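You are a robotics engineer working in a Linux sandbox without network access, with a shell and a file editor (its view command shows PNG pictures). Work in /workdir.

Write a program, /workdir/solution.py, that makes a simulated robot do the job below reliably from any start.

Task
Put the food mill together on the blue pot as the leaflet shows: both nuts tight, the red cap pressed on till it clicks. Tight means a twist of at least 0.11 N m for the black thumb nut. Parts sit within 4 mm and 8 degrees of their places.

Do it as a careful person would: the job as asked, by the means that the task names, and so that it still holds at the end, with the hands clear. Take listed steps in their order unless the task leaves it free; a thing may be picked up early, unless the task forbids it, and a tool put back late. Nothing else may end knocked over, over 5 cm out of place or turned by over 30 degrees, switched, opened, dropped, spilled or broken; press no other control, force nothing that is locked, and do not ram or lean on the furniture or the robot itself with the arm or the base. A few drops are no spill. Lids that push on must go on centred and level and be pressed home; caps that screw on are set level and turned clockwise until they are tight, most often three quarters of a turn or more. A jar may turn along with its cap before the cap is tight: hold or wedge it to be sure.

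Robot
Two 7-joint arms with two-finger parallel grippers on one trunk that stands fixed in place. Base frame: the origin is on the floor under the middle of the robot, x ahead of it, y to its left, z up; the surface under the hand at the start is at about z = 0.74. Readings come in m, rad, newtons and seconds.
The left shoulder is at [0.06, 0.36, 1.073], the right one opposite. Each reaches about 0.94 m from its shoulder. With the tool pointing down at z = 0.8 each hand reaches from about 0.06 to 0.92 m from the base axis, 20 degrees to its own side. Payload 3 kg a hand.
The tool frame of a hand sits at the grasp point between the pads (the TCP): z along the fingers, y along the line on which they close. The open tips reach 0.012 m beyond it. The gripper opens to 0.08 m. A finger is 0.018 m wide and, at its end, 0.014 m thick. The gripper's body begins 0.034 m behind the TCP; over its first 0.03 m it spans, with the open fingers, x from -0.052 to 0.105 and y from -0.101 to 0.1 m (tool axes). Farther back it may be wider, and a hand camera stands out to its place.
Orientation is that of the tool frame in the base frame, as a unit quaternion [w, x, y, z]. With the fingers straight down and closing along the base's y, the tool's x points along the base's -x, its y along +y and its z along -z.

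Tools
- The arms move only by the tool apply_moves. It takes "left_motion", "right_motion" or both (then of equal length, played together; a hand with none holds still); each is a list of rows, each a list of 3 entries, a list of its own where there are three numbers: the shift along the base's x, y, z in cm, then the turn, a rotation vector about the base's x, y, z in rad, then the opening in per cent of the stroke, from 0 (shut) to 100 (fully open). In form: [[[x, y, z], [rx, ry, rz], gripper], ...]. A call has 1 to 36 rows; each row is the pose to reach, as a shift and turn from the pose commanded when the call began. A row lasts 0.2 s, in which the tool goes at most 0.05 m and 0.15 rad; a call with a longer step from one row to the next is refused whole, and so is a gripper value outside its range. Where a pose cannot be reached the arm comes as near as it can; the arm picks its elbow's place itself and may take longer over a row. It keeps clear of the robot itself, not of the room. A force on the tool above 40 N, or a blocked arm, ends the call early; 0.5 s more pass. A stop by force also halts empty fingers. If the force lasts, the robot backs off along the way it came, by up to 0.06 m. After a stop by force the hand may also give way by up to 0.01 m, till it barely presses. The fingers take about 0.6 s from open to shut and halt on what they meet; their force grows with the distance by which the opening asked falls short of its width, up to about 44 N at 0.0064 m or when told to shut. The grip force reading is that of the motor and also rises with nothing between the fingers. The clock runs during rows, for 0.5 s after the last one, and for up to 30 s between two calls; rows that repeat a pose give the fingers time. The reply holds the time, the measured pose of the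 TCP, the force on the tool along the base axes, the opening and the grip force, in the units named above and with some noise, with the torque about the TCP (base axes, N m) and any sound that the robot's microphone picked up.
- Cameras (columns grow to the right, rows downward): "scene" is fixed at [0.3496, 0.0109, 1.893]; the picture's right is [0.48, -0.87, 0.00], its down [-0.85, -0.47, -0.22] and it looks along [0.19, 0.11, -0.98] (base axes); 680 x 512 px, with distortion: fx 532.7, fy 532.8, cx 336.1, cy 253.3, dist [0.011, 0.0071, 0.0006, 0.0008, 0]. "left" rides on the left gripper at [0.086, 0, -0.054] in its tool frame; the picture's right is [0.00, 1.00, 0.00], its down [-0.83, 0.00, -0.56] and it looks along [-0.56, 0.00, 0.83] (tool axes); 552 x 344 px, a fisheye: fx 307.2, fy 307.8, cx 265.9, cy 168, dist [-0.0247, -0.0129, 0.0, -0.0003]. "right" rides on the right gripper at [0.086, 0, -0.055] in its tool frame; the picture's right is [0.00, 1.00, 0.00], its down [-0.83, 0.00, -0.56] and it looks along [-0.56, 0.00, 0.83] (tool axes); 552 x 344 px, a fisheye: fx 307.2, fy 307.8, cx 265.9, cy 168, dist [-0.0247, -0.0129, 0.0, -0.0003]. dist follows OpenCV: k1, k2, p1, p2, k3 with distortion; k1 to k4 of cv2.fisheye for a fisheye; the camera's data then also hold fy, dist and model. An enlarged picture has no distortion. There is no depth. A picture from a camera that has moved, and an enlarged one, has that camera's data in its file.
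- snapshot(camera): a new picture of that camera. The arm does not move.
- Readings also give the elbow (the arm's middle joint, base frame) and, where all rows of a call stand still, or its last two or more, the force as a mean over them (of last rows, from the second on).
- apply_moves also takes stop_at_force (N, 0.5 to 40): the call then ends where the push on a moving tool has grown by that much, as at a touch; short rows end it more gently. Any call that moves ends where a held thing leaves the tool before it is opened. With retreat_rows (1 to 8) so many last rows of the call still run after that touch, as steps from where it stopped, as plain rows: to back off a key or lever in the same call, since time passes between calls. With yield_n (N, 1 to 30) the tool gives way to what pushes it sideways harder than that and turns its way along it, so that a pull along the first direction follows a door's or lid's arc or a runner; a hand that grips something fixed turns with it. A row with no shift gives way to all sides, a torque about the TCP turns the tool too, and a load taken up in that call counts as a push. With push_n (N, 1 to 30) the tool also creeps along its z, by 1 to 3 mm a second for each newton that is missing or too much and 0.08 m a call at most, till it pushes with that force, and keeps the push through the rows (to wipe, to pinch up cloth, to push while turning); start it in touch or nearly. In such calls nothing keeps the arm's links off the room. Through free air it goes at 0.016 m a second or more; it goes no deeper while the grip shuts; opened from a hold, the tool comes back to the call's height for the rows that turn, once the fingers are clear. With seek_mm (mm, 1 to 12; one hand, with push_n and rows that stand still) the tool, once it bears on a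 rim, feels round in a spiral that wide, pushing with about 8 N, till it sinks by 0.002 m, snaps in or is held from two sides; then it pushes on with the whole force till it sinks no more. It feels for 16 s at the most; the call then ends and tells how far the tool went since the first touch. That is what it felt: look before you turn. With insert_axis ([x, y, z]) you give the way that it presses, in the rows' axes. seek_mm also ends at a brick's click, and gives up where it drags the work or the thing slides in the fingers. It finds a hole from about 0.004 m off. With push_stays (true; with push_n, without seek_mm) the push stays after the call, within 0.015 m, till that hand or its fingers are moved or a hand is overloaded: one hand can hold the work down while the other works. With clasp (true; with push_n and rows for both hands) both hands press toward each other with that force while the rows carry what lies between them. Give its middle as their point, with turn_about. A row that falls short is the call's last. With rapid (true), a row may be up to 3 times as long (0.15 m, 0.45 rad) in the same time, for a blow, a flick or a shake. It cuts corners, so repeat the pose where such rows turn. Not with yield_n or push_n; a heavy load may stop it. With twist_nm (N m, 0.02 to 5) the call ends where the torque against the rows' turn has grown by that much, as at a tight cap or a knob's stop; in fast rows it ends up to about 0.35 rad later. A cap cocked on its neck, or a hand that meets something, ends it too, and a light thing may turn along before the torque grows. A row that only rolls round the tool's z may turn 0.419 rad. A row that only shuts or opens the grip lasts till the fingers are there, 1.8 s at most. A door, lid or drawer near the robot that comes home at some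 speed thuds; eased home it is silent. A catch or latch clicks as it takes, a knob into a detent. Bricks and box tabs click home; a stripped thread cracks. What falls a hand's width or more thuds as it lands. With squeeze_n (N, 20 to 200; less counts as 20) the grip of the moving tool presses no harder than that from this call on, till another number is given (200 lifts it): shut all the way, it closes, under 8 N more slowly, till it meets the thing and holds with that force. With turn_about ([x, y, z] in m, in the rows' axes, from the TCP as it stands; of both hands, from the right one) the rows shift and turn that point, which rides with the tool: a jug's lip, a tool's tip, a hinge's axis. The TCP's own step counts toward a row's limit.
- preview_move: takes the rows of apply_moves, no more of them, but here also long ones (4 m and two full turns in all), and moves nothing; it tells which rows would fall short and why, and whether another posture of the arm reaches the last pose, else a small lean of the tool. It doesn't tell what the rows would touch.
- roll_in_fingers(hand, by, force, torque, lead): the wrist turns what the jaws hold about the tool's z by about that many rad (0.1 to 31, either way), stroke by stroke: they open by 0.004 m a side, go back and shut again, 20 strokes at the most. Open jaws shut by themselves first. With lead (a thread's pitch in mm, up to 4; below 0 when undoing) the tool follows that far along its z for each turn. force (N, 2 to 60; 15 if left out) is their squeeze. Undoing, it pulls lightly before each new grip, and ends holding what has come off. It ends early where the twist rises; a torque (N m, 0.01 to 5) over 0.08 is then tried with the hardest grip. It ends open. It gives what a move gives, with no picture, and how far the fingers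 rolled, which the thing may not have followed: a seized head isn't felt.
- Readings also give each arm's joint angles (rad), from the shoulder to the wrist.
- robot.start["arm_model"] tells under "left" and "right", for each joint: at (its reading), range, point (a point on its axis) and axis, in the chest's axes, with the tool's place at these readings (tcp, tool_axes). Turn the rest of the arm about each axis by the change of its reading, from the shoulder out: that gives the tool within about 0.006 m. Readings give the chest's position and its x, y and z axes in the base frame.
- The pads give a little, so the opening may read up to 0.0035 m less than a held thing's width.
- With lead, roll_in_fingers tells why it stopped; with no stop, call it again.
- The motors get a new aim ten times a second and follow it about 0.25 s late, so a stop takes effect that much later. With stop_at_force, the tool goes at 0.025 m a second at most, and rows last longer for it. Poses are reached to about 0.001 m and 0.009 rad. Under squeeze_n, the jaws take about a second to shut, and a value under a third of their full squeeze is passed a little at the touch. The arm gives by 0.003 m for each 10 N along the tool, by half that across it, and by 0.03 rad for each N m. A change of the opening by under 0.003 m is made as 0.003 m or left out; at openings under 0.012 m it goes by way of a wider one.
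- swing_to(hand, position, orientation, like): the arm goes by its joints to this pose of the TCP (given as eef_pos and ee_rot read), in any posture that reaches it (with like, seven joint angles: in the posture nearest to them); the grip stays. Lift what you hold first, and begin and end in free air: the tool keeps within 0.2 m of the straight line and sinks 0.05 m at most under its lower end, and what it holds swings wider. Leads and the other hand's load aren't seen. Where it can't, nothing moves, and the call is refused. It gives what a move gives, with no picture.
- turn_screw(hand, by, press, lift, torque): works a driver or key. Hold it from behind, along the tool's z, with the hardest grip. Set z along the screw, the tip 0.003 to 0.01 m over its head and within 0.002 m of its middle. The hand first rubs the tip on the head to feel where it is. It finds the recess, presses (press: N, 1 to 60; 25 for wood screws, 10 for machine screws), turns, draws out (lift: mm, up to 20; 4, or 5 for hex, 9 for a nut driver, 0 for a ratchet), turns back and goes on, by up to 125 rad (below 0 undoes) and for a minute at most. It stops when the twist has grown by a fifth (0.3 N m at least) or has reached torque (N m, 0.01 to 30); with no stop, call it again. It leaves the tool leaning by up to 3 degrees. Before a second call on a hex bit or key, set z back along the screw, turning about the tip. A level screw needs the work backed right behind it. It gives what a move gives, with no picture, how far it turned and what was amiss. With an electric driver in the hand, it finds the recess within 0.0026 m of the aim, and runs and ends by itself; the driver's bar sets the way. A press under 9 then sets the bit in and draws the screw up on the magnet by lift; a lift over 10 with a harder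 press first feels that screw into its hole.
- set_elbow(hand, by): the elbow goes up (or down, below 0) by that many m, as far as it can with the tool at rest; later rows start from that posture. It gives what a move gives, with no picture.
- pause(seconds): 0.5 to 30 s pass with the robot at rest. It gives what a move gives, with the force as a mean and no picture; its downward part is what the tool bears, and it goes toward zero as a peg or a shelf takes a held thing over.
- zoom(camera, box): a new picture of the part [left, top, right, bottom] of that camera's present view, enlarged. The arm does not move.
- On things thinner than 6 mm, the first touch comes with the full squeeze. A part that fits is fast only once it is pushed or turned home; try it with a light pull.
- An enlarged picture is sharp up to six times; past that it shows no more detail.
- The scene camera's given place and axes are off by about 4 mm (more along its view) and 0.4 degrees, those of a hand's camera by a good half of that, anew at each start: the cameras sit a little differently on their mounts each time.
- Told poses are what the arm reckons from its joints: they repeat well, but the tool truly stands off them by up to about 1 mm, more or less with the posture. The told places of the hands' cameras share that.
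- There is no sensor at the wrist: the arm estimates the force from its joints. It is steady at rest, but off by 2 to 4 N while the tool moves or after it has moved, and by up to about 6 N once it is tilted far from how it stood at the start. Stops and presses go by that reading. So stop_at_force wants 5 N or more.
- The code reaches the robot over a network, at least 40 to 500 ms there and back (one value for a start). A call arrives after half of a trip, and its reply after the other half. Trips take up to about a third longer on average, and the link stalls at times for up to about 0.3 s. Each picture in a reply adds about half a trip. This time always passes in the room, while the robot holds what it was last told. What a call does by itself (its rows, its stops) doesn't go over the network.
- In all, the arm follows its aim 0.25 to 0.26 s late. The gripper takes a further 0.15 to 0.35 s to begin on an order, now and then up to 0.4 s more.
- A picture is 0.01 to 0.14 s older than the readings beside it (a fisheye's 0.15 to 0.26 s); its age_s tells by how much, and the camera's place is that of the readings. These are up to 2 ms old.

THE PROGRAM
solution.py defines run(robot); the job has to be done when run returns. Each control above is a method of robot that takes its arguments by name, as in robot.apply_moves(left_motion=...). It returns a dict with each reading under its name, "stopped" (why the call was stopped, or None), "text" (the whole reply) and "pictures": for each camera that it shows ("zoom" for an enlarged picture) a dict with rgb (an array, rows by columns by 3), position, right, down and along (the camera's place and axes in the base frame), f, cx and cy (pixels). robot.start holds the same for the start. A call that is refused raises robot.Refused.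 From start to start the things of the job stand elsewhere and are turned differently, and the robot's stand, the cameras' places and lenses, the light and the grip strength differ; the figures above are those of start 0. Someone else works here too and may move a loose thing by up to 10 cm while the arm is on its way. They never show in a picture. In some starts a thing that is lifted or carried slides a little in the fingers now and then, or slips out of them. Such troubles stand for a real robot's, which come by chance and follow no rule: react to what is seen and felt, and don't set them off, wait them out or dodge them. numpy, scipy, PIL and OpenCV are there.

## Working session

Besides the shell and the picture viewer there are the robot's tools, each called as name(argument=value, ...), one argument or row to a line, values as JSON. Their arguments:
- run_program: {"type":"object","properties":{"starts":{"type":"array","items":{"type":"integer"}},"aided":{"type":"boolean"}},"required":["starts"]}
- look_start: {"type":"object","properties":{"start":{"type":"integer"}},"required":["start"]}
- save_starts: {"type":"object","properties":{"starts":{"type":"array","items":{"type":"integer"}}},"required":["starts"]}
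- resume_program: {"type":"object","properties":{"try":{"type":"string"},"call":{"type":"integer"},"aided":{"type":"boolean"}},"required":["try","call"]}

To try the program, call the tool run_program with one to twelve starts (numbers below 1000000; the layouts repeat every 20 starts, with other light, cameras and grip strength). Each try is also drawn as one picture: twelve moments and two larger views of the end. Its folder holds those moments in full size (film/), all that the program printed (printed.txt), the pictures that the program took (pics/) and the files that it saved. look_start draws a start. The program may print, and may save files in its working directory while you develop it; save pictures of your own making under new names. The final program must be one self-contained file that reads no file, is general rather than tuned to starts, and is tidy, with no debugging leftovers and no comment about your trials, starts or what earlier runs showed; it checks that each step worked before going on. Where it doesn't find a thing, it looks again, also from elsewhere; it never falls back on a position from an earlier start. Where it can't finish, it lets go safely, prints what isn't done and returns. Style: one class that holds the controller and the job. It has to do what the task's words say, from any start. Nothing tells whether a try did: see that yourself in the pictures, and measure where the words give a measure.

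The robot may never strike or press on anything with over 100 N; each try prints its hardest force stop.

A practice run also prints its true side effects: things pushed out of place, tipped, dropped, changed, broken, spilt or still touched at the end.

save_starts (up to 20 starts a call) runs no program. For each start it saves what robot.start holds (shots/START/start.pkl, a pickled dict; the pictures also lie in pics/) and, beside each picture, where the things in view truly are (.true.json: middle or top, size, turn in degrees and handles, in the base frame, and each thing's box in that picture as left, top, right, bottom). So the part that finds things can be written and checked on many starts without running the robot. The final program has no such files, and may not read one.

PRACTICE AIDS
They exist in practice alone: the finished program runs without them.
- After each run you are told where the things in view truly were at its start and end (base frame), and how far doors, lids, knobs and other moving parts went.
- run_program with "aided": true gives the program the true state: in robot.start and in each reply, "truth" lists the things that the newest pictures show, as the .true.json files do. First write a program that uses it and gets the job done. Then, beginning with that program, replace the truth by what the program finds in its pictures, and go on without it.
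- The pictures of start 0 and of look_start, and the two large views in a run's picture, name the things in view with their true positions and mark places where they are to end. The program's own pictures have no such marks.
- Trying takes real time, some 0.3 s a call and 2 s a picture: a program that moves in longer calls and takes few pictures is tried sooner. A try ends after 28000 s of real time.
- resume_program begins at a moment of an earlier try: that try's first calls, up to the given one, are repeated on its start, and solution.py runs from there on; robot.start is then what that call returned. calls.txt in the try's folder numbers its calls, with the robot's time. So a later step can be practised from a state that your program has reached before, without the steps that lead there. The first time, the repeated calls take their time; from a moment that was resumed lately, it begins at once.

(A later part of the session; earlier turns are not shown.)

View /workdir/pics/m.png

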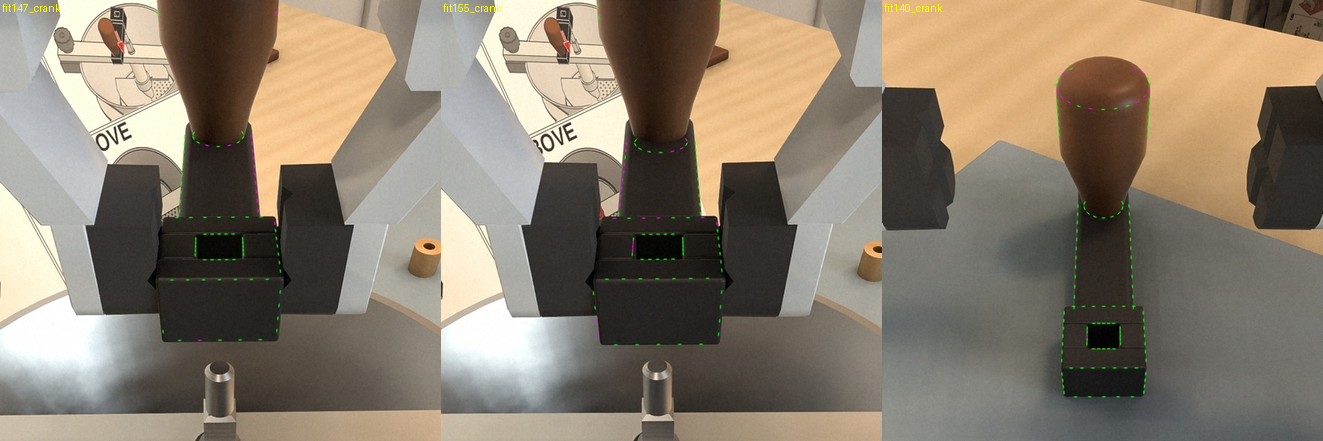

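```bash
cd /workdir && wc -l src/* && cat build.sh && cat src/50_job.py
```

```text
   84 src/10_geometry.py
  205 src/20_models.py
  191 src/30_vision.py
  116 src/35_survey.py
   76 src/40_arms.py
  102 src/45_steps.py
  733 src/50_job.py
 1507 total
#!/bin/bash
# ./build.sh -> final; ./build.sh dev [extra.py] -> with logging hooks; ./build.sh lib -> only dev/lib.py
cd /workdir
cat src/*.py > dev/lib.py
if [ "$1" = lib ]; then python3 -m py_compile dev/lib.py; exit; fi
if [ "$1" = dev ]; then cat src/*.py dev/hooks.py $2 > solution.py; else cat src/*.py > solution.py; fi
python3 -m py_compile solution.py && wc -l solution.py


# --------------------------------------------------------------------- job

class FoodMill:
    """Drives the robot through the job. A step that goes wrong raises RuntimeError and is begun again."""

    def __init__(self, robot):
        self.robot, self.reply = robot, robot.start
        self.lenses = {hand: robot.start["pictures"][hand] for hand in SIDES}
        self.mounts = {hand: inverse(self.tool(hand)) @ told_camera(self.lenses[hand]) for hand in SIDES}
        self.calibrated = set()
        self.openings = {hand: WIDE_OPEN for hand in SIDES}
        self.at = {}
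        self.seated = []
        self.free_spots = []
        self.tried = {hand: [] for hand in SIDES}
        self.load = None
        self.clicked = False
        self.pot_slid = np.zeros(2)

    # ------------------------------------------------------------- moving

    def tool(self, hand):
        w, x, y, z = self.reply[hand + "_ee_rot"]
        return pose(self.reply[hand + "_eef_pos"], Rotation.from_quat([x, y, z, w]).as_rotvec())

    def width(self, hand):
        return self.reply[hand + "_gripper_width"]

    def send(self, hand, steps, **options):
        """Play rows of shifts and turns; returns why they were stopped, if they were."""
        percent = float(np.clip(100 * self.openings[hand] / WIDE_OPEN, 0, 100))
        rows = [[(100 * np.asarray(way, float)).tolist(), np.asarray(turn, float).tolist(), percent]
                for way, turn in steps]
        self.reply = self.robot.apply_moves(**{hand + "_motion": rows}, **options)
        self.clicked |= any(sound in str(self.reply.get("heard")) for sound in ("click", "snap"))
        if self.load and self.width(self.load.hand) < STEPS[self.load.name].width / 2:
            raise RuntimeError(f"the {self.load.name} slipped out of the fingers")
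        return self.reply["stopped"]

    def follow(self, hand, poses, batch=22, **options):
        base = self.tool(hand)
        for first in range(0, len(poses), batch):
            part = poses[first:first + batch]
            stopped = self.send(hand, [((at - base)[:3, 3], rotvec(at @ inverse(base))) for at in part], **options)
            if stopped:
                return stopped
            base = part[-1]
        return None

    def go(self, hand, *stations, step=45 * MM, settle=STEADY_ROWS):
        """Move through stations in free air, and stand for so many rows while the arm stops swaying."""
        poses = through(hand, self.tool(hand), stations, step)
        stopped = self.follow(hand, poses + poses[-1:] * settle)
        if stopped or length((self.tool(hand) - stations[-1])[:3, 3]) > 8 * MM:
            raise RuntimeError(stopped or f"the {hand} arm fell short")

    def home_in(self, hand, goal):
        """Take a pose as exactly as the arm can."""
        for _ in range(4):
            self.go(hand, goal, step=15 * MM)
            if length((self.tool(hand) - goal)[:2, 3]) < 0.25 * MM:
                break

    def feel(self, hand, goal, force=6, step=MM):
        """Move slowly toward a pose; true if the tool met something on the way."""
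        way = length((goal - self.tool(hand))[:3, 3])
        poses = leg(hand, self.tool(hand), goal, max(step, way / 33))
        return bool(self.follow(hand, poses + poses[-1:], batch=36, stop_at_force=force))

    def set_opening(self, hand, opening):
        self.openings[hand] = opening
        self.send(hand, [(np.zeros(3), np.zeros(3))])

    def clearance(self, hand, tool, opening, without=None, load=None):
        """The least gap between the hand in a pose, with its load, and all that is known."""
        clouds = [carry(at, shape_of(name).cloud) for name, at in self.at.items()
                  if name != without and apart(at, tool) < 0.3 + 2 * shape_of(name).radius]
        cloud = np.vstack(clouds + [np.zeros((1, 3))])
        least = length(cloud - wrist_of(hand, tool)).min() - 70 * MM
        cloud = cloud[length(cloud - tool[:3, 3]) < 0.24]
        least = gap(HAND_BODY + finger_solids(opening), carry(inverse(tool), cloud)).min(initial=least)
        if load:
            least = gap(shape_of(load.name).solids, carry(inverse(tool @ load.pose), cloud)).min(initial=least)
        return least

    def has_room(self, hand, tool, load=None):
        """Whether an arm can take a pose, with its open hand and its load well clear of everything."""
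        return (np.isfinite(strain(hand, tool))
                and self.clearance(hand, tool, WIDE_OPEN, load and load.name, load) > 12 * MM)

    def travel(self, hand, goal, settle=STEADY_ROWS):
        """Go to a pose over the top of everything, with the other hand out of the way."""
        if goal is not PARKS[hand]:
            self.park("right" if hand == "left" else "left")
        start = self.tool(hand)
        lowest = TABLE + (0.13 if apart(start, goal) > 0.05 else 0.05)
        for height in np.arange(max(min(start[2, 3], goal[2, 3]), lowest), 1.2, 0.02):
            rise, sink = at_height(start, max(height, start[2, 3])), at_height(goal, max(height, goal[2, 3]))
            way = detour(hand, rise, sink)
            if all(self.clearance(hand, tool, self.openings[hand] or self.width(hand), load=self.load) > 12 * MM
                   for tool in [rise] + through(hand, rise, way + [sink], 25 * MM)[:-1]):
                break
        up, down = ([high] if high[2, 3] > low[2, 3] + MM else [] for high, low in ((rise, start), (sink, goal)))
        self.go(hand, *up, *way, *down, goal, settle=settle)

    def twisted(self, hand):
        """Whether an arm's elbow has wandered far from the top."""
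        return abs(self.reply[hand + "_joint angles"][2]) > 0.7

    def park(self, hand):
        """Take an arm aside, and put its elbow back up."""
        if apart(self.tool(hand), PARKS[hand]) > 0.02:
            self.travel(hand, PARKS[hand], settle=0)
        if self.twisted(hand):
            x, y, z, w = Rotation.from_matrix(PARKS[hand][:3, :3]).as_quat().tolist()
            self.reply = self.robot.swing_to(hand=hand, position=PARKS[hand][:3, 3].tolist(),
                                             orientation=[w, x, y, z], like=PARK_JOINTS)

    # ------------------------------------------------------------- seeing

    def view(self, hand, point, radius, without=None):
        """An enlarged picture of the surroundings of a point."""
        tool, lens = self.tool(hand), self.lenses[hand]
        camera = tool @ self.mounts[hand]
        local = carry(inverse(camera), point)
        half = max(np.arctan2(radius, length(local)) * lens["f"], 46)
        middle, size = fisheye_pixels(lens, local), np.array(lens["rgb"].shape[1::-1])
        low = np.clip(middle - half, 0, size - 92)
        box = np.r_[low, np.clip(middle + half, low + 92, size)]
        picture = self.robot.zoom(camera=hand, box=[int(side) for side in box])["pictures"]["zoom"]
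        things = dict(self.at, **({self.load.name: tool @ self.load.pose} if self.load else {}))
        hidden = (without, "leaflet", "hopper" if without in ("bar", "stud 1", "stud 2") else None)
        blockers = [(shape_of(name).solids, at) for name, at in things.items()
                    if name not in hidden and length(at[:2, 3] - point[:2]) < 0.2]
        return make_view(picture, camera, [(finger_solids(self.width(hand)), tool)] + blockers)

    def view_of(self, name, hand, margin):
        part = shape_of(name)
        return self.view(hand, carry(self.at[name], part.middle), max(0.85 * part.radius + margin, 25 * MM), name)

    def calibrate(self, hand):
        """Find how the camera truly sits, from the finger tips in its picture."""
        tool, opening = self.tool(hand), self.width(hand)
        views = [self.view(hand, carry(tool, (0, side * (opening / 2 + 7 * MM), 0)), 22 * MM) for side in (-1, 1)]
        for view in views:
            view.blockers = []
        seen, quality = fit(finger_shape(opening), tool, views, [7 * MM] * 3 + [0.15 * DEG] * 3,
                            views[0].camera, tries=8000)
        if quality > 0.7:
            self.mounts[hand] = inverse(seen) @ views[0].camera
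            self.calibrated.add(hand)

    def refine(self, name, views, *spread, tries=1500):
        """Fit a thing near where it is thought to be; returns the pose and the fit's quality."""
        start = self.at[name]
        part = SHAPES["bar on hopper"] if name == "bar" and name in self.seated else shape_of(name)
        at, quality = fit(part, start, views, spread_of(name, *spread), start @ shift(*shape_of(name).middle), tries)
        return at, quality * looks_like(kind_of(name), at, views[0])

    def identify(self, name, views):
        """Fit a thing whose place is only roughly known; a small loose one may lie any way up."""
        part, start = shape_of(name), self.at[name]
        best = self.refine(name, views, 4, 5, 3, 15, tries=3000)
        on_table = start[2, 3] < TABLE + 40 * MM
        if best[1] > (0.95 if on_table and kind_of(name) not in TINTS else 0.75):
            return best
        if kind_of(name) not in TINTS or not on_table:
            wider = self.refine(name, views, 8, 8, 18, 15, tries=15000)
            return wider if wider[1] > best[1] + 0.04 else best
        middle = np.r_[carry(start, part.middle)[:2], TABLE + BOARD / 2]
        stances = [shift(z=part.middle[2]) @ pitch(turn) for turn in (0, np.pi)]
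        stances += [shift(z=11 * MM) @ spin(turn) @ pitch(np.pi / 2) for turn in np.arange(8) * 45 * DEG]
        for number, stance in enumerate(stances):
            if number == 2 and best[1] > 0.75:
                break
            centre = shift(*middle) @ stance
            at, quality = fit(part, centre @ shift(*-part.middle), views,
                              spread_of(name, 9, 9, 8 if number < 2 else 26, 15), centre, 6000)
            if quality > best[1] + 0.04 and looks_like(kind_of(name), at, views[0]):
                best = at, quality
        return best

    def viewpoints(self, name):
        """Hands, each with a pair of poses from which to look at a thing, the nearest first."""
        part = shape_of(name)
        middle = carry(self.at[name], part.middle)
        found = []
        for hand in SIDES:
            bearing = azimuth(hand, middle)
            for turn in (0, -1.1, 1.1):
                for back in (0, 0.05, 0.1, 0.15):
                    tool = (shift(*middle) @ spin(bearing) @ shift(-back, 0, 0.09 + part.radius)
                            @ spin(turn) @ TOOL_DOWN)
                    aside = LOOK_ASIDE * (levelled(self.at[name]) if name == "bar" else tool)[:2, 1]
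                    pair = [shift(*side * aside) @ tool for side in (1, -1)]
                    if all(self.has_room(hand, station) for station in pair):
                        cost = length(middle - SHOULDERS[hand]) + apart(tool, self.tool(hand)) + abs(turn) / 10
                        found.append((cost + 3 * back, hand, pair))
                        break
        return [(hand, pair) for _, hand, pair in sorted(found, key=lambda entry: entry[0])]

    def inspect(self, name):
        """Look closely at a thing where it is thought to be; true if it is there."""
        for hand, pair in self.viewpoints(name)[:2]:
            self.openings[hand], views = WIDE_OPEN, []
            for station in pair:
                self.travel(hand, station)
                views.append(self.view_of(name, hand, 22 * MM))
            at, quality = self.identify(name, views)
            if quality > 0.57:
                self.at[name] = levelled(at) if tilt_of(at) < 2.5 * DEG else at
                return True
        return False

    def locate(self, name):
        """Make sure of a thing's pose, searching the table if it isn't where it was."""
        if name in self.at and self.inspect(name):
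            return
        last_seen = self.at.pop(name, None)
        for offset in (0.03, -0.03):
            table, false_leads = self.survey(offset), []
            while name in self.at:
                if self.inspect(name):
                    return
                false_leads.append(self.at.pop(name))
                if len(false_leads) < 3:
                    self.note_best_match(table, name, false_leads)
        if last_seen is not None:
            self.at[name] = last_seen
        raise RuntimeError(f"the {name} is nowhere to be seen")

    def find_mill(self):
        """Look for the mill as far as it is built; its parts have moved as one."""
        name = next((name for name in ("bar", "hopper") if name in self.seated), "pot")
        before = self.at.get(name, np.eye(4))
        self.locate(name)
        turn = wrap(yaw_of(self.at[name]) - yaw_of(before), np.pi)
        self.note_mill_moved(pose(np.r_[self.at[name][:2, 3], 0], turn * UP) @ shift(*-before[:2, 3]), name)
        if name != "pot" and not self.sits(name):
            raise RuntimeError(f"the {name} has come off its seat")

    def note_mill_moved(self, change, without=None):
        for name in {*self.seated, "stud 1", "stud 2"} & set(self.at) - {without}:
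            self.at[name] = change @ self.at[name]

    def note_studs(self):
        for number in "12":
            self.at["stud " + number] = self.at["bar"] @ STEPS["nut " + number].seat

    def update(self, name, views, roughly):
        """Note a thing's pose anew. A stud that doesn't show well stays where the bar puts it."""
        kind = kind_of(name)
        if kind == "stud":
            spread = (2, 1, 0.1, 0)
        elif roughly:
            spread = (5, 2, 4, 15) if kind in TINTS else (5, 2, 1, 5)
        else:
            spread = (1.5, 1, 0.5, 1)
        at, quality = self.refine(name, views, *spread, tries=3000 if roughly else 1500)
        if quality > 0.45:
            self.at[name] = at
        elif kind != "stud":
            raise RuntimeError(f"the {name} is no longer where it was")

    def look_around(self, hand, names, station):
        """Fit things, and the load, to views from both sides, and again with one from the middle.

        station(side) gives the tool's pose before it is moved to that side.
        """
        sightings = {name: [] for name in names}
        for side in (1, -1, 0):
            tool = station(side)
            tool = shift(*side * LOOK_ASIDE * tool[:2, 1]) @ tool
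            if side and not np.isfinite(strain(hand, tool)):
                tool = shift(*(SHOULDERS[hand] - tool[:3, 3])[:2] * 0.05) @ tool
< truncated lines 294-450 >
...)
                    if total < best[0] and self.has_room(hand, rest @ grasp, load):
                        best = total, (hand, grasp, rest)
        return best[1]

    # ----------------------------------------------------------- handling

    def close_on(self, name, hand, tool, width):
        """Bring the open fingers down around a part, and shut them. A board's edge may stop them a little high."""
        self.openings[hand] = width + FINGER_PLAY
        self.go(hand, tool @ shift(z=-28 * MM), step=15 * MM, settle=1)
        self.feel(hand, tool, force=8, step=3 * MM)
        arrived = length((self.tool(hand) - tool)[:3, 3]) < (7 if kind_of(name) in TINTS else 4) * MM
        if arrived:
            self.set_opening(hand, 0)
        if not arrived or not -2.5 * MM < self.width(hand) - width < (5 if name == "crank" else 2.5) * MM:
            self.let_go(name, hand)
            raise RuntimeError(f"the fingers missed the {name}")

    def let_go(self, name, hand):
        """Open as wide as there is room for, and draw back."""
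        openings = STEPS[name].width + np.array([36, 26, 16]) * MM
        roomy = [wide for wide in openings if self.clearance(hand, self.tool(hand), wide, without=name) > 3 * MM]
        self.set_opening(hand, max(roomy, default=STEPS[name].width + 11 * MM))
        self.go(hand, self.tool(hand) @ shift(z=-PICK_GAP), step=15 * MM, settle=0)

    def approach(self, name, hand, grasp):
        """Hover at a part and look once more at how it lies."""
        self.openings[hand] = STEPS[name].width + FINGER_PLAY + 20 * MM * (name != "hopper")
        self.travel(hand, self.at[name] @ grasp @ shift(z=-PICK_GAP))
        at, quality = self.refine(name, [self.view_of(name, hand, 12 * MM)], 4, 3,
                                  1.5 if tilt_of(self.at[name]) < 35 * DEG else 4, 3)
        if quality < 0.5:
            raise RuntimeError(f"the {name} is no longer where it was")
        self.at[name] = levelled(at) if tilt_of(self.at[name]) < 2.5 * DEG else at

    def pick(self, name, hand, grasp):
        self.tried[hand].append(self.at[name] @ grasp)
        self.approach(name, hand, grasp)
        self.close_on(name, hand, self.at[name] @ grasp, STEPS[name].width)
        self.clicked = False
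        lifted, at = shift(z=self.lift_for(name)) @ self.tool(hand), self.at.pop(name)
        self.load = SimpleNamespace(name=name, hand=hand, pose=inverse(self.tool(hand)) @ at, origin=at)
        self.go(hand, lifted, lifted @ shift(z=-PICK_GAP), step=10 * MM, settle=0)

    def measure_load(self):
        """Find how the part lies in the fingers; it may have slid along the pads or swung between them."""
        load = self.load
        tool, part = self.tool(load.hand), shape_of(load.name)
        start = tool @ load.pose
        view = self.view(load.hand, carry(start, part.middle), max(0.9 * part.radius, 35 * MM), load.name)
        turn = min(part.period / 2, (15 if kind_of(load.name) == "nut" else 4) * DEG)
        closing = start[:3, :3].T @ tool[:3, 1]
        frame = pose(tool[:3, 3], rotvec(start @ spin(np.arctan2(closing[1], closing[0]) - np.pi / 2)))
        at, quality = start, 0.0
        for slide, swing, tries in ((1, 0.5, 500), (7, 0.5, 3000), (7, 14, 9000)):
            spread = [slide * MM, MM, slide * MM, min(swing, 2) * DEG, swing * DEG, turn]
            found = fit(part, start, [view], spread, tool if load.name == "hopper" else frame, tries)
            if found[1] > quality + 0.04:
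                at, quality = found
        if quality < 0.5:
            raise RuntimeError(f"the {load.name} doesn't lie in the fingers as it should")
        load.pose = inverse(tool) @ at

    def release(self):
        load, self.load = self.load, None
        self.at[load.name] = self.tool(load.hand) @ load.pose
        self.let_go(load.name, load.hand)

    def set_down(self, rest):
        """Lower the load onto the table or a board, and let it go."""
        hand, tool = self.load.hand, rest @ inverse(self.load.pose)
        self.travel(hand, shift(z=BOARD + 12 * MM) @ tool, settle=0)
        self.feel(hand, shift(z=-2 * MM) @ tool)
        self.release()

    def over(self, name, grasp, height=0.0):
        """The upright tool's pose at a height over its grasp on a seated part."""
        point = carry(self.at[name], grasp[:3, 3])
        return pose(point + height * UP, rotvec(levelled(self.at[name]) @ grasp))

    def over_seat(self, yaw, height):
        """The tool's pose that holds the load at a height over its seat."""
        return self.seat(self.load.name, yaw) @ shift(z=height) @ inverse(self.load.pose)

    def line_up(self, yaw):
        """Bring the load over its seat, and measure both."""
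        name = self.load.name
        spec = STEPS[name]
        top = max(carry(self.at[other], shape_of(other).cloud)[:, 2].max() for other in self.seated)
        high = max(spec.entry + 2 * LOOK_GAP, top + LOOK_GAP - self.seat(name)[2, 3])
        self.look_around(self.load.hand, filter(None, (spec.base, spec.guide)),
                         lambda side: self.over_seat(yaw, high if side else spec.entry + LOOK_GAP))

    def insert(self, yaw, nudge):
        """Lower the load onto its seat by feel, trying a nudge to each side where it catches; true once it is down."""
        hand, spec = self.load.hand, STEPS[self.load.name]
        height = spec.entry
        for way in NUDGES @ self.tool(hand)[:2, :2].T:
            self.home_in(hand, shift(*nudge * way) @ self.over_seat(yaw, height + 2.5 * MM))
            bottom = self.over_seat(yaw, spec.drop or -1.5 * MM)
            self.feel(hand, at_height(self.tool(hand), bottom[2, 3]))
            height = (self.tool(hand) - self.over_seat(yaw, 0))[2, 3]
            if height < spec.drop + 2.5 * MM:
                return True
        self.go(hand, self.over_seat(yaw, spec.entry + LOOK_GAP), step=10 * MM, settle=0)
        return False

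    def eccentricity(self, paddle):
        """The horizontal way from the hopper's axis to the paddle's shoulder."""
        return (carry(paddle, (0, 0, 62 * MM)) - carry(self.at["hopper"], (0, 0, 60 * MM)))[:2]

    def drag_to_middle(self, hand, paddle):
        """With the paddle in the fingers, slide it and the disc to the hopper's axis."""
        change = shift(*-self.eccentricity(paddle))
        self.home_in(hand, change @ self.tool(hand))
        for name in {"disc", "paddle", "sleeve"} & set(self.seated):
            self.at[name] = change @ self.at[name]

    def put_in_place(self, yaw):
        """Fit the load to its seat and let it go."""
        name, hand = self.load.name, self.load.hand
        for nudge in (0.7 * MM, 1.2 * MM):
            self.line_up(yaw)
            if self.insert(yaw, nudge):
                if name == "paddle":
                    self.go(hand, shift(z=MM) @ self.tool(hand), settle=0)
                    self.drag_to_middle(hand, self.tool(hand) @ self.load.pose)
                self.release()
                return
            if name == "bar" and length(self.eccentricity(self.at["paddle"])) > 0.8 * MM:
                break
        raise RuntimeError(f"the {name} won't go into its place")

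    def sits(self, name, rise=None):
        """Whether a part, as last seen, is on its seat or no more than a rise over it."""
        at = self.at[name]
        error = inverse(self.seat(name, yaw_of(at))) @ at
        return (length(error[:2, 3]) < 7 * MM and -5 * MM < error[2, 3] < (rise or STEPS[name].drop + 2.5 * MM)
                and length(rotvec(error)) < {"nut": 25, "crank": 10, "cap": 10}.get(kind_of(name), 5) * DEG)

    # -------------------------------------------------------------- steps

    def install(self, name):
        """Bring a part to its seat, by way of a better spot if need be, until it is seen to sit."""
        self.seated = [other for other in self.seated if other != name]
        if name == "bar" and (name not in self.at or apart(self.at[name], self.at["hopper"]) > 0.05):
            self.centre_paddle()
        for attempt in range(6):
            for hand in filter(self.twisted, SIDES):
                self.park(hand)
            self.locate(name)
            if self.sits(name):
                self.seated.append(name)
                return
            for planner, finish in ((self.plan_fitting, self.put_in_place), (self.plan_transfer, self.set_down)):
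                plan = planner(name)
                if plan:
                    hand, grasp, goal = plan
                    self.pick(name, hand, grasp)
                    finish(goal)
                    break
            else:
                self.make_room(name, (0, 50, -50)[attempt % 3] * DEG)
        raise RuntimeError(f"the {name} doesn't stay in its place")

    def make_room(self, name, veer):
        """Slide the mill by its rim a little away from a part that no hand can get at."""
        away = carry(spin(veer), (self.at["pot"] - self.at[name])[:3, 3])[:2]
        slide = shift(*POT_PLAY * away / length(away) - self.pot_slid)
        hindering = "hopper" in self.seated and 0.07 < length(away) < 0.25
        for _, hand, grasp, _ in self.grasps("hopper", 0) if hindering else []:
            end = slide @ self.at["hopper"] @ grasp
            if np.isfinite(strain(hand, end)) and self.clearance(hand, end, 20 * MM, without="hopper") > 5 * MM:
                break
        else:
            raise RuntimeError(f"no hand can take the {name}")
        self.approach("hopper", hand, grasp)
        self.close_on("hopper", hand, self.at["hopper"] @ grasp, STEPS["hopper"].width)
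        start = self.tool(hand)
        self.feel(hand, slide @ start, force=15)
        slid = (self.tool(hand) - start)[:2, 3]
        self.pot_slid += slid
        self.note_mill_moved(shift(*slid))
        self.let_go("hopper", hand)
        self.find_mill()

    def centre_paddle(self):
        """The bar only passes the paddle's shoulder if that is in the middle; take it there by its square."""
        hand, grasp = self.upright_grasp("paddle", 76 * MM, 0.03, 90 * DEG)
        self.openings[hand] = 0.05
        self.look_around(hand, ("hopper", "paddle"), lambda side: self.over("paddle", grasp, PICK_GAP))
        if length(self.eccentricity(self.at["paddle"])) > 0.5 * MM:
            self.close_on("paddle", hand, self.over("paddle", grasp), 6.6 * MM)
            self.drag_to_middle(hand, self.at["paddle"])
            self.let_go("paddle", hand)

    def tighten(self, name):
        """Screw a nut down until the torque no longer turns it, and see that it bears on the bar."""
        spec = STEPS[name]
        hand, grasp = self.upright_grasp(name, spec.grip, spec.width + FINGER_PLAY)
        self.openings[hand] = 0.06
        self.look_around(hand, [name], lambda side: self.over(name, grasp, 28 * MM))
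        self.close_on(name, hand, self.over(name, grasp), spec.width)
        twists = 0
        for _ in range(6):
            self.reply = self.robot.roll_in_fingers(hand=hand, by=20, force=15, torque=NUT_TORQUE, lead=1)
            stopped = self.reply["stopped"] or ""
            twists = twists + 1 if "torque asked" in stopped else 0
            if twists == 2 or (stopped and not twists):
                break
        self.let_go(name, hand)
        self.find_mill()
        if twists < 2:
            raise RuntimeError(f"{name} isn't tight yet")
        self.at[name] = at_height(self.at[name], self.seat(name)[2, 3])
        self.look_around(hand, [name], lambda side: self.over(name, grasp, 28 * MM))
        if not self.sits(name, 2 * MM):
            raise RuntimeError(f"{name} doesn't bear on the bar")

    def press_cap(self, name):
        """Press the cap down with the shut finger tips, harder each time, until it clicks."""
        hand, grasp = self.upright_grasp(name, shape_of(name).height + FINGER_TIP, 0)
        self.openings[hand] = 0
        for force in CAP_FORCES:
            self.travel(hand, self.over(name, grasp, 8 * MM))
            self.feel(hand, self.over(name, grasp, -15 * MM), force)
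            if self.clicked:
                break
        self.travel(hand, self.over(name, grasp, PICK_GAP), settle=0)
        self.openings[hand] = 0.06
        self.look_around(hand, [name], lambda side: self.over(name, grasp, PICK_GAP))
        if not self.sits(name, (3.7 if self.clicked else 1) * MM):
            raise RuntimeError("the cap hasn't clicked home")

    def free_hands(self):
        """Put a load on a free spot, or else back where it was, and open the fingers."""
        load = self.load
        if load and self.width(load.hand) > STEPS[load.name].width / 2:
            foot = np.r_[load.origin[:2, 3], carry(load.origin, shape_of(load.name).cloud)[:, 2].min()]
            rests = (shift(*np.r_[spot, TABLE] - foot) @ load.origin
                     for _, spot in self.resting_spots(load.name, load.origin))
            self.set_down(next((rest for rest in rests if self.has_room(load.hand, rest @ inverse(load.pose), load)),
                               load.origin))
        elif load:
            fell = self.tool(load.hand) @ load.pose
            seat = self.seat(load.name, yaw_of(fell))
            self.load, self.at[load.name] = None, seat if apart(fell, seat) < 0.04 else load.origin
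        for hand in SIDES:
            if self.openings[hand] == 0:
                self.set_opening(hand, self.width(hand) + 30 * MM)

    def recover(self):
        self.free_hands()
        self.find_mill()

    def do_step(self, name):
        """Find the pot, or fit a part and make it fast."""
        if name == "pot":
            self.survey()
            self.locate(name)
            self.seated.append(name)
            return
        self.install(name)
        if kind_of(name) == "nut":
            self.tighten(name)
        if name == "cap":
            self.press_cap(name)

    def persist(self, name):
        """Try a step until it has worked; false if it never does."""
        for attempt in range(8):
            try:
                if attempt:
                    self.recover()
                self.do_step(name)
                return True
            except (RuntimeError, self.robot.Refused) as trouble:
                print(f"{name}: {trouble}")
        return False

    def withdraw(self):
        """Put down whatever is still held, and take both hands away."""
        for action in (self.free_hands, lambda: self.park("left"), lambda: self.park("right")):
            try:
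                action()
            except (RuntimeError, self.robot.Refused) as trouble:
                print(f"taking the hands away: {trouble}")

    def assemble(self):
        """Do the steps in their order, as far as they can be done."""
        steps = ["pot", *STEPS]
        while steps and self.persist(steps[0]):
            steps.pop(0)
        self.withdraw()
        print("not done: " + ", ".join(steps) if steps else "the food mill is together")


def run(robot):
    FoodMill(robot).assemble()
```

```bash
cd /workdir && sed -n 284,455p src/50_job.py
```

```text
                    top = carry(self.at[name], (0, 0, shape_of(name).height))
                    views.append(self.view(hand, top, 25 * MM, name))
                if side <= 0:
                    self.update(name, views, roughly=side < 0)
                if name == "bar":
                    self.note_studs()

    def survey(self, offset=0.0):
        """Fly both cameras over the table and note where the loose things are."""
        shots = []
        for hand, lanes in (("right", (-0.32, -0.10)), ("left", (0.12, 0.34, 0.56))):
            stations = [(0.40, 22), (0.55, 22), (0.65, 3)]
            self.openings[hand] = WIDE_OPEN
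            for y in lanes:
                for x, lean in stations:
                    tool = pitch(lean * DEG) @ TOOL_DOWN
                    tool[:3, 3] = (x + offset / 2, y + offset, 1.12) - (tool @ self.mounts[hand])[:3, 3]
                    self.travel(hand, tool, settle=1)
                    if hand not in self.calibrated:
                        self.calibrate(hand)
                    shots.append((hand, self.robot.snapshot(camera=hand)["pictures"][hand], self.tool(hand)))
                stations.reverse()
        table = table_map([(picture, tool @ self.mounts[hand]) for hand, picture, tool in shots],
                          (0.2, -0.62), (1.02, 0.8))
        self.at = {name: self.at[name] for name in self.seated if name in self.at}
        for name in ("leaflet", "hopper", "pot", "bar", "crank", "disc", "cap", "nut 1", "nut 2",
                     "paddle", "sleeve", "bush"):
            if name not in self.at:
                self.note_best_match(table, name)
        self.free_spots = free_spots(table, [at[:2, 3] for name, at in self.at.items() if name != "leaflet"],
                                     self.free_spots)
        return table

    def note_best_match(self, table, name, false_leads=()):
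        kind, part = kind_of(name), shape_of(name)
        matches = [] if kind in ("nut", "cap") else outline_matches(table, kind)
        matches = [match for match in matches if match[0] > {"leaflet": 0.25, "sleeve": 0.3, "bush": 0.3}.get(kind, 0)]
        for _, at in matches + (tint_matches(table, kind) if kind in TINTS else []):
            middle = carry(at, part.middle)[:2]
            taken = any(length(carry(there, shape_of(other).cloud)[:, :2] - middle).min() < 11 * MM
                        for other, there in self.at.items()
                        if (other, kind) != ("paddle", "bush") and not {name, other} <= set(self.seated))
            if not taken and not any(apart(at, lead) < 10 * MM for lead in false_leads):
                self.at[name] = at
                return

    # ----------------------------------------------------------- planning

    def lift_for(self, name):
        """How far a part has to go straight up to come free."""
        return STEPS[name].entry + 5 * MM if self.at[name][2, 3] > TABLE + 40 * MM else 15 * MM

    def grasps(self, name, most_pitch):
        """Ways to take a part, as (cost, hand, tool pose in the part's frame, pitch), the best first."""
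        at, part, opening = self.at[name], shape_of(name), STEPS[name].width + FINGER_PLAY
        floor = max(TABLE, carry(at, part.cloud)[:, 2].min() - MM)
        tips = np.array([(x, y, FINGER_TIP) for x in (-9 * MM, 9 * MM) for y in (-0.03, 0.03)])
        found = []
        for grasp, angle, extra in ways_to_hold(name, at):
            grasp = grasp @ shift(z=-np.clip(floor + MM - carry(at @ grasp, tips)[:, 2].min(), 0, 3 * MM))
            tool = at @ grasp
            if abs(angle) > most_pitch or carry(tool, HAND_CORNERS)[:, 2].min() < TABLE + BOARD + 1.5 * MM:
                continue
            if gap(HAND_BODY + finger_solids(opening), carry(inverse(grasp), part.cloud)).min() < MM:
                continue
            hover = tool @ shift(z=-PICK_GAP)
            stations = [tool, shift(z=self.lift_for(name)) @ tool] + [shift(z=rise) @ hover for rise in (0, 0.05, 0.1)]
            for hand in SIDES:
                cost, around = extra + max(strain(hand, tool), strain(hand, hover)), np.inf
                for station in stations:
                    if np.isfinite(cost) and around > MM:
                        around = min(around, self.clearance(hand, station, opening, without=name))
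                cost += 3 * sum(apart(tool, tried) < 6 * MM and length(rotvec(inverse(tried) @ tool)) < 25 * DEG
                                for tried in self.tried[hand])
                if np.isfinite(cost) and around > MM:
                    found.append((cost + max(0, 1 - around / (20 * MM)) * 2, hand, grasp, angle))
        return sorted(found, key=lambda entry: entry[0])

    def upright_grasp(self, name, height, opening, turn_step=30 * DEG):
        """The easiest hand and upright tool pose, in the part's frame, on the axis of a seated part."""
        found = []
        for hand in SIDES:
            for turn in np.arange(0, 2 * np.pi, turn_step):
                grasp = shift(z=height) @ spin(turn) @ TOOL_DOWN
                tool = levelled(self.at[name]) @ grasp
                around = self.clearance(hand, tool, opening, without=name)
                found.append((strain(hand, tool) + max(0, 1 - around / (5 * MM)), hand, grasp))
        return min(found, key=lambda entry: entry[0])[1:]

    def seat(self, name, yaw=0.0):
        """Where a part belongs, turned as near to a yaw as the leaflet allows."""
        spec = STEPS[name]
        entry = (self.at[spec.base] @ spec.seat @ shift(z=spec.entry))[:3, 3]
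        if spec.guide in self.at:
            guide = self.at[spec.guide]
            entry[:2] = carry(guide, (0, 0, entry[2] - guide[2, 3]))[:2]
        if name in ("paddle", "bar", "crank"):
            wanted = yaw_of(self.at["paddle"]) + np.pi / 2 if name == "crank" else yaw_of(self.at["hopper"])
            yaw += wrap(wanted - yaw, np.pi)
        return pose(entry - spec.entry * UP, yaw * UP)

    def plan_fitting(self, name):
        """The hand, grasp and final yaw with which a part can go straight to its seat, if any."""
        spec, best = STEPS[name], (np.inf, None)
        yaws = {round(wrap(yaw_of(self.seat(name, yaw))), 3) for yaw in np.arange(24) * 15 * DEG}
        if name == "hopper":
            yaws = azimuth("left", self.at["pot"][:3, 3]) + np.array([-105, -90, -75, 75, 90, 105]) * DEG
        seats = [(yaw, self.seat(name, yaw)) for yaw in sorted(yaws)]
        for cost, hand, grasp, angle in self.grasps(name, 25 * DEG):
            cost += abs(angle) / (15 * DEG) + handicap(name, grasp)
            if cost >= best[0]:
                continue
            options = [(max(strain(hand, seat @ shift(z=rise) @ grasp) for rise in (0, spec.entry + 0.08)), yaw, seat)
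                       for yaw, seat in seats]
            for extra, yaw, seat in sorted(options, key=lambda entry: entry[0]):
                if cost + extra >= best[0]:
                    break
                tool = seat @ shift(z=spec.drop) @ grasp
                if self.clearance(hand, tool, spec.width + 10 * MM, without=name) > 0.7 * MM:
                    best = cost + extra, (hand, grasp, yaw)
        return best[1]

    def resting_spots(self, name, origin):
        """Free spots for a part within the left hand's reach, each with a cost, the best first."""
        radius = length(shape_of(name).cloud[:, :2]).max()
        others = np.vstack([carry(at, shape_of(other).cloud)[:, :2] for other, at in self.at.items() if other != name])
        found = []
        for spot, flat in self.free_spots:
            room = length(others - spot).min() - radius
            cost = strain("left", pose(np.r_[spot, TABLE], azimuth("left", spot) * UP) @ TOOL_DOWN)
            cost += length(spot - origin[:2, 3]) + max(0, 1 - room / 0.07) + max(0, 1 - flat / (radius + 0.02))
            if np.isfinite(cost):
                found.append((cost, spot))
        return sorted(found, key=lambda entry: entry[0])

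    def plan_transfer(self, name):
        """The hand, grasp and resting pose, if any, that make a part easier to take: nearer, upright, or turned."""
        part, best = shape_of(name), (np.inf, None)
        spots = self.resting_spots(name, self.at[name])[:40:2]
        for cost, hand, grasp, angle in self.grasps(name, np.pi):
            tilt, extra = release_tilt(name, angle)
            cost += extra
            load = SimpleNamespace(name=name, pose=inverse(grasp))
            stance = pose(turn=grasp[:3, 1] * tilt)
            stance[2, 3] = TABLE - carry(stance, part.cloud)[:, 2].min()
            for extra, spot in spots:
                for heading in np.arange(12) * 30 * DEG * (cost + extra < best[0]):
                    rest = shift(*spot) @ spin(heading) @ stance
                    total = cost + extra + strain(hand, rest @ grasp)
                    if name == "crank":
                        total += strain("left", levelled(rest) @ TOOL_DOWN)
                    if total < best[0] and self.has_room(hand, rest @ grasp, load):
                        best = total, (hand, grasp, rest)
        return best[1]

    # ----------------------------------------------------------- handling

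    def close_on(self, name, hand, tool, width):
        """Bring the open fingers down around a part, and shut them. A board's edge may stop them a little high."""
        self.openings[hand] = width + FINGER_PLAY
        self.go(hand, tool @ shift(z=-28 * MM), step=15 * MM, settle=1)
        self.feel(hand, tool, force=8, step=3 * MM)
        arrived = length((self.tool(hand) - tool)[:3, 3]) < (7 if kind_of(name) in TINTS else 4) * MM
        if arrived:
            self.set_opening(hand, 0)
        if not arrived or not -2.5 * MM < self.width(hand) - width < (5 if name == "crank" else 2.5) * MM:
            self.let_go(name, hand)
            raise RuntimeError(f"the fingers missed the {name}")

    def let_go(self, name, hand):
        """Open as wide as there is room for, and draw back."""
        openings = STEPS[name].width + np.array([36, 26, 16]) * MM
```

```bash
cd /workdir && cat src/10_geometry.py src/40_arms.py src/45_steps.py
```

```text
"""Put the food mill together on the blue pot, in the order of the leaflet.

Every part is found by fitting a wire model of it to the edges in the hand
cameras' pictures: on the table, again in the fingers, and once more in its
place. Poses are 4 x 4 matrices in the base frame; lengths are in metres.
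"""
from types import SimpleNamespace

import cv2
import numpy as np
from scipy.spatial.transform import Rotation

MM = 0.001
DEG = np.pi / 180
UP = np.array([0.0, 0.0, 1.0])
TOOL_DOWN = np.diag([-1.0, 1.0, -1.0, 1.0])


# ---------------------------------------------------------------- geometry

def pose(position=(0, 0, 0), turn=(0, 0, 0)):
    """The pose at a position, turned by a rotation vector."""
    matrix = np.eye(4)
    matrix[:3, :3] = Rotation.from_rotvec(turn).as_matrix()
    matrix[:3, 3] = position
    return matrix


def shift(x=0.0, y=0.0, z=0.0):
    return pose((x, y, z))


def spin(angle):
    return pose(turn=(0, 0, angle))


def pitch(angle):
    return pose(turn=(0, angle, 0))


def inverse(matrix):
    return np.linalg.inv(matrix)


def carry(matrix, points):
    return np.asarray(points) @ matrix[:3, :3].T + matrix[:3, 3]


def rotvec(matrix):
    return Rotation.from_matrix(matrix[:3, :3]).as_rotvec()


def wrap(angle, period=2 * np.pi):
    return (angle + period / 2) % period - period / 2


def length(vector):
    return np.linalg.norm(vector, axis=-1)


def tilt_of(matrix):
    return np.arccos(np.clip(matrix[2, 2], -1, 1))


def swing_and_yaw(matrix):
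    """Split an orientation into a turn about the vertical and the lean that follows it."""
    axis = np.cross(UP, matrix[:3, 2])
    lean = axis / max(length(axis), 1e-9) * tilt_of(matrix)
    level = pose(turn=-lean) @ matrix
    return lean, np.arctan2(level[1, 0], level[0, 0])


def yaw_of(matrix):
    return swing_and_yaw(matrix)[1]


def levelled(matrix):
    return pose(matrix[:3, 3], (0, 0, yaw_of(matrix)))


def apart(a, b):
    """Horizontal distance between two poses."""
    return length(a[:2, 3] - b[:2, 3])



# -------------------------------------------------------------------- arms

SIDES = {"left": 1, "right": -1}
SHOULDERS = {hand: np.array([0.06, 0.36 * side, 1.073]) for hand, side in SIDES.items()}
PARKS = {hand: shift(0.36, 0.63 * side, 1.06) @ TOOL_DOWN for hand, side in SIDES.items()}
PARK_JOINTS = [-0.73, -0.5, 0.0, 2.5, 0.0, 1.15, -0.73]
WIDE_OPEN = 0.08
ROLL_RANGE = 140 * DEG


def azimuth(hand, point):
    return np.arctan2(*(point[:2] - SHOULDERS[hand][:2])[::-1])


def easy_yaw(hand, point):
    """The tool's yaw in the middle of the wrist's range."""
    return azimuth(hand, point) - SIDES[hand] * 45 * DEG


def tool_angles(hand, tool):
    """The tool's lean, and its yaw counted the way that the wrist can turn."""
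    lean, yaw = swing_and_yaw(tool @ TOOL_DOWN)
    middle = easy_yaw(hand, tool[:3, 3])
    return lean, middle + wrap(yaw - middle)


def wrist_of(hand, tool):
    flange = tool[:3, 3] - 0.207 * tool[:3, 2]
    inward = SHOULDERS[hand] - flange
    inward -= tool[:3, 2] * (inward @ tool[:3, 2])
    return flange + 0.088 * inward / length(inward)


def stretch_of(hand, tool):
    return length(wrist_of(hand, tool) - SHOULDERS[hand])


def strain(hand, tool):
    """How awkward a pose is for an arm; infinite where the arm can't take it."""
    lean, yaw = tool_angles(hand, tool)
    roll = abs(yaw - easy_yaw(hand, tool[:3, 3])) / ROLL_RANGE
    stretch, (ahead, aside, _) = stretch_of(hand, tool), wrist_of(hand, tool)
    across_body = tool[1, 3] * SIDES[hand] < -0.3 or (aside * SIDES[hand] < 0 and ahead < 0.25)
    if not 0.2 < stretch < 0.705 or roll > 1 or length(lean) > 50 * DEG or across_body:
        return np.inf
    return roll ** 2 / 2 + (length(lean) / (35 * DEG)) ** 2 + max(0, stretch - 0.67) / 0.04


def leg(hand, start, end, step=45 * MM):
    """The poses of a straight move, one for each row."""
    (lean0, yaw0), (lean1, yaw1) = tool_angles(hand, start), tool_angles(hand, end)
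    way, turn = (end - start)[:3, 3], np.hypot(yaw1 - yaw0, length(lean1 - lean0))
    count = int(np.ceil(max(length(way) / step, turn / 0.13, 1)))
    return [pose(start[:3, 3] + part * way, lean0 + part * (lean1 - lean0))
            @ spin(yaw0 + part * (yaw1 - yaw0)) @ TOOL_DOWN for part in np.arange(1, count + 1) / count]


def detour(hand, start, end):
    """A station farther out, where a straight move would fold the arm up too tightly."""
    nearest = min(leg(hand, start, end), key=lambda tool: stretch_of(hand, tool))
    lack = min(0.25, stretch_of(hand, start), stretch_of(hand, end)) - stretch_of(hand, nearest)
    return [shift(x=2 * lack) @ nearest] if lack > 0.02 else []


def through(hand, start, stations, step=45 * MM):
    """The poses of straight moves through stations."""
    poses = [start]
    for station in stations:
        poses += leg(hand, poses[-1], station, step)
    return poses[1:]


def at_height(tool, height):
    return shift(z=height - tool[2, 3]) @ tool


# ------------------------------------------------------------- the leaflet

def step(base, seat, entry, grip, width, drop=0.0, guide=None):
    """One step of the leaflet, in millimetres.

    The part's foot goes to seat on its base, centred on the guide if it has one,
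    and first meets it entry higher up. It is gripped at the height grip, where it
    is so wide, and is let go drop over its seat.
    """
    return SimpleNamespace(base=base, guide=guide, seat=shift(*np.array(seat) * MM), entry=entry * MM,
                           grip=grip * MM, width=width * MM, drop=drop * MM)


STEPS = {
    "hopper": step("pot", (0, 0, 60), 20, 51.6, 4.0),
    "disc": step("hopper", (0, 0, 3), 12, 22.5, 17.3, drop=2.5),
    "paddle": step("hopper", (0, 0, 8), 13, 57, 9.2, guide="disc"),
    "sleeve": step("paddle", (0, 0, 24), 62, 27, 19.2, drop=3.5),
    "bar": step("hopper", (0, 0, 60), 25, 13.7, 21.7, guide="paddle"),
    "nut 1": step("bar", (98.1, 0, 8), 13, 15, 23.0, drop=7, guide="stud 1"),
    "nut 2": step("bar", (-98.1, 0, 8), 13, 15, 23.0, drop=7, guide="stud 2"),
    "crank": step("paddle", (0, 0, 62), 24, 15, 19.2),
    "cap": step("paddle", (0, 0, 74), 12, 15, 19.2, drop=4),
}
STEADY_ROWS = 6
LOOK_GAP = 15 * MM
LOOK_ASIDE = 35 * MM
PICK_GAP = 45 * MM
FINGER_PLAY = 16 * MM
OFF_GROOVE = 2.5 * MM
FINGER_TIP = 12 * MM
POT_PLAY = 38 * MM
NUT_TORQUE = 0.2
CAP_FORCES = (14, 22, 30)
NUDGES = np.array([(0, 0), (0.4, 0), (1.1, 0), (0.5, 0.9), (0.5, -0.9), (-1, 0), (-0.5, 0.9), (-0.5, -0.9)])


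def kind_of(name):
    return name.split()[0]


def shape_of(name):
    return SHAPES[kind_of(name)]


def spread_of(name, sideways, upward, tilt, turn):
    """How far a fit may stray, in millimetres and degrees."""
    turn = min(turn * DEG, shape_of(name).period / 2)
    return [sideways * MM, sideways * MM, upward * MM, tilt * DEG, tilt * DEG, turn]


def ways_to_hold(name, at):
    """Tool poses in a part's frame, each with its pitch from the part's axis and a cost.

    Round parts are held beside the groove in the pads, in which they can wedge.
    In a tight spot, the bar may be taken by its end, the crank by its knob and a small part by its top.
    """
    part, spec = shape_of(name), STEPS[name]
    if name == "hopper":
        rim = shift(0, 80 * MM, spec.grip) @ pose(turn=(-33 * DEG, 0, 0))
        return [(spin(turn) @ rim @ spin(flip) @ TOOL_DOWN, 0.0, 0.0)
                for turn in np.arange(24) * 15 * DEG for flip in (0, np.pi)]
    lean = at[:3, :3].T @ swing_and_yaw(at)[0]
    level = np.arctan2(lean[1], lean[0]) - np.pi / 2
    if tilt_of(at) < 35 * DEG:
        turns, pitches = level + np.arange(24) * 15 * DEG, np.outer([0, 12, 22, 28, 35, 50, 65], (-1, 1)).ravel()[1:]
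        middle = min(spec.grip, part.height - 6 * MM)
        offset = shift(-OFF_GROOVE * (part.period < np.pi or name == "paddle"), 0, middle - spec.grip)
    else:
        turns, pitches = (level, level + np.pi), np.arange(-160, 161, 3)
        middle, offset = part.middle[2] + MM, shift(z=-4 * MM)
    places = {"bar": [(slide, 0, (0, np.pi)) for slide in range(-100, 101, 25)],
              "crank": [(0, 0, (0, np.pi)), (56, 22, turns)]}.get(name, [(0, 0, turns)])
    if kind_of(name) in TINTS and tilt_of(at) < 35 * DEG:
        places += [(0, 5, turns)]
    return [(shift(slide * MM, 0, middle + rise * MM) @ spin(turn) @ TOOL_DOWN @ pitch(angle) @ offset,
             angle, abs(slide) / 15 + rise / 2)
            for slide, rise, headings in places for turn in headings for angle in pitches * DEG]


def handicap(name, grasp):
    """What it costs to fit a part that hangs off its middle, or hides its own seat from the camera."""
    facing = np.arctan2(grasp[1, 0], grasp[0, 0])
    if name == "paddle":
        return min(abs(wrap(facing - 150 * DEG, np.pi)) / (25 * DEG), 1.0)
    off_middle = name in ("bar", "crank") and abs(grasp[0, 3]) > 10 * MM
    return np.inf if off_middle or (name == "crank" and abs(facing) < np.pi / 2) else 0.0


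def release_tilt(name, angle):
    """The tilt at which to let go of a part held at a pitch, and its cost.

    The part is to fall upright; a small one may be laid on its side on the way there.
    """
    options = [(0.0, np.inf)]
    for stance, cost in [(0, 0)] + [(side * np.pi / 2, 25) for side in (-1, 1) if kind_of(name) in TINTS]:
        tilt = np.clip(stance, -22 * DEG - angle, 38 * DEG - angle)
        if abs(tilt - stance) < 34 * DEG:
            options.append((tilt, cost + abs(tilt - stance) / (2 * DEG)))
    return min(options, key=lambda option: option[1])
```

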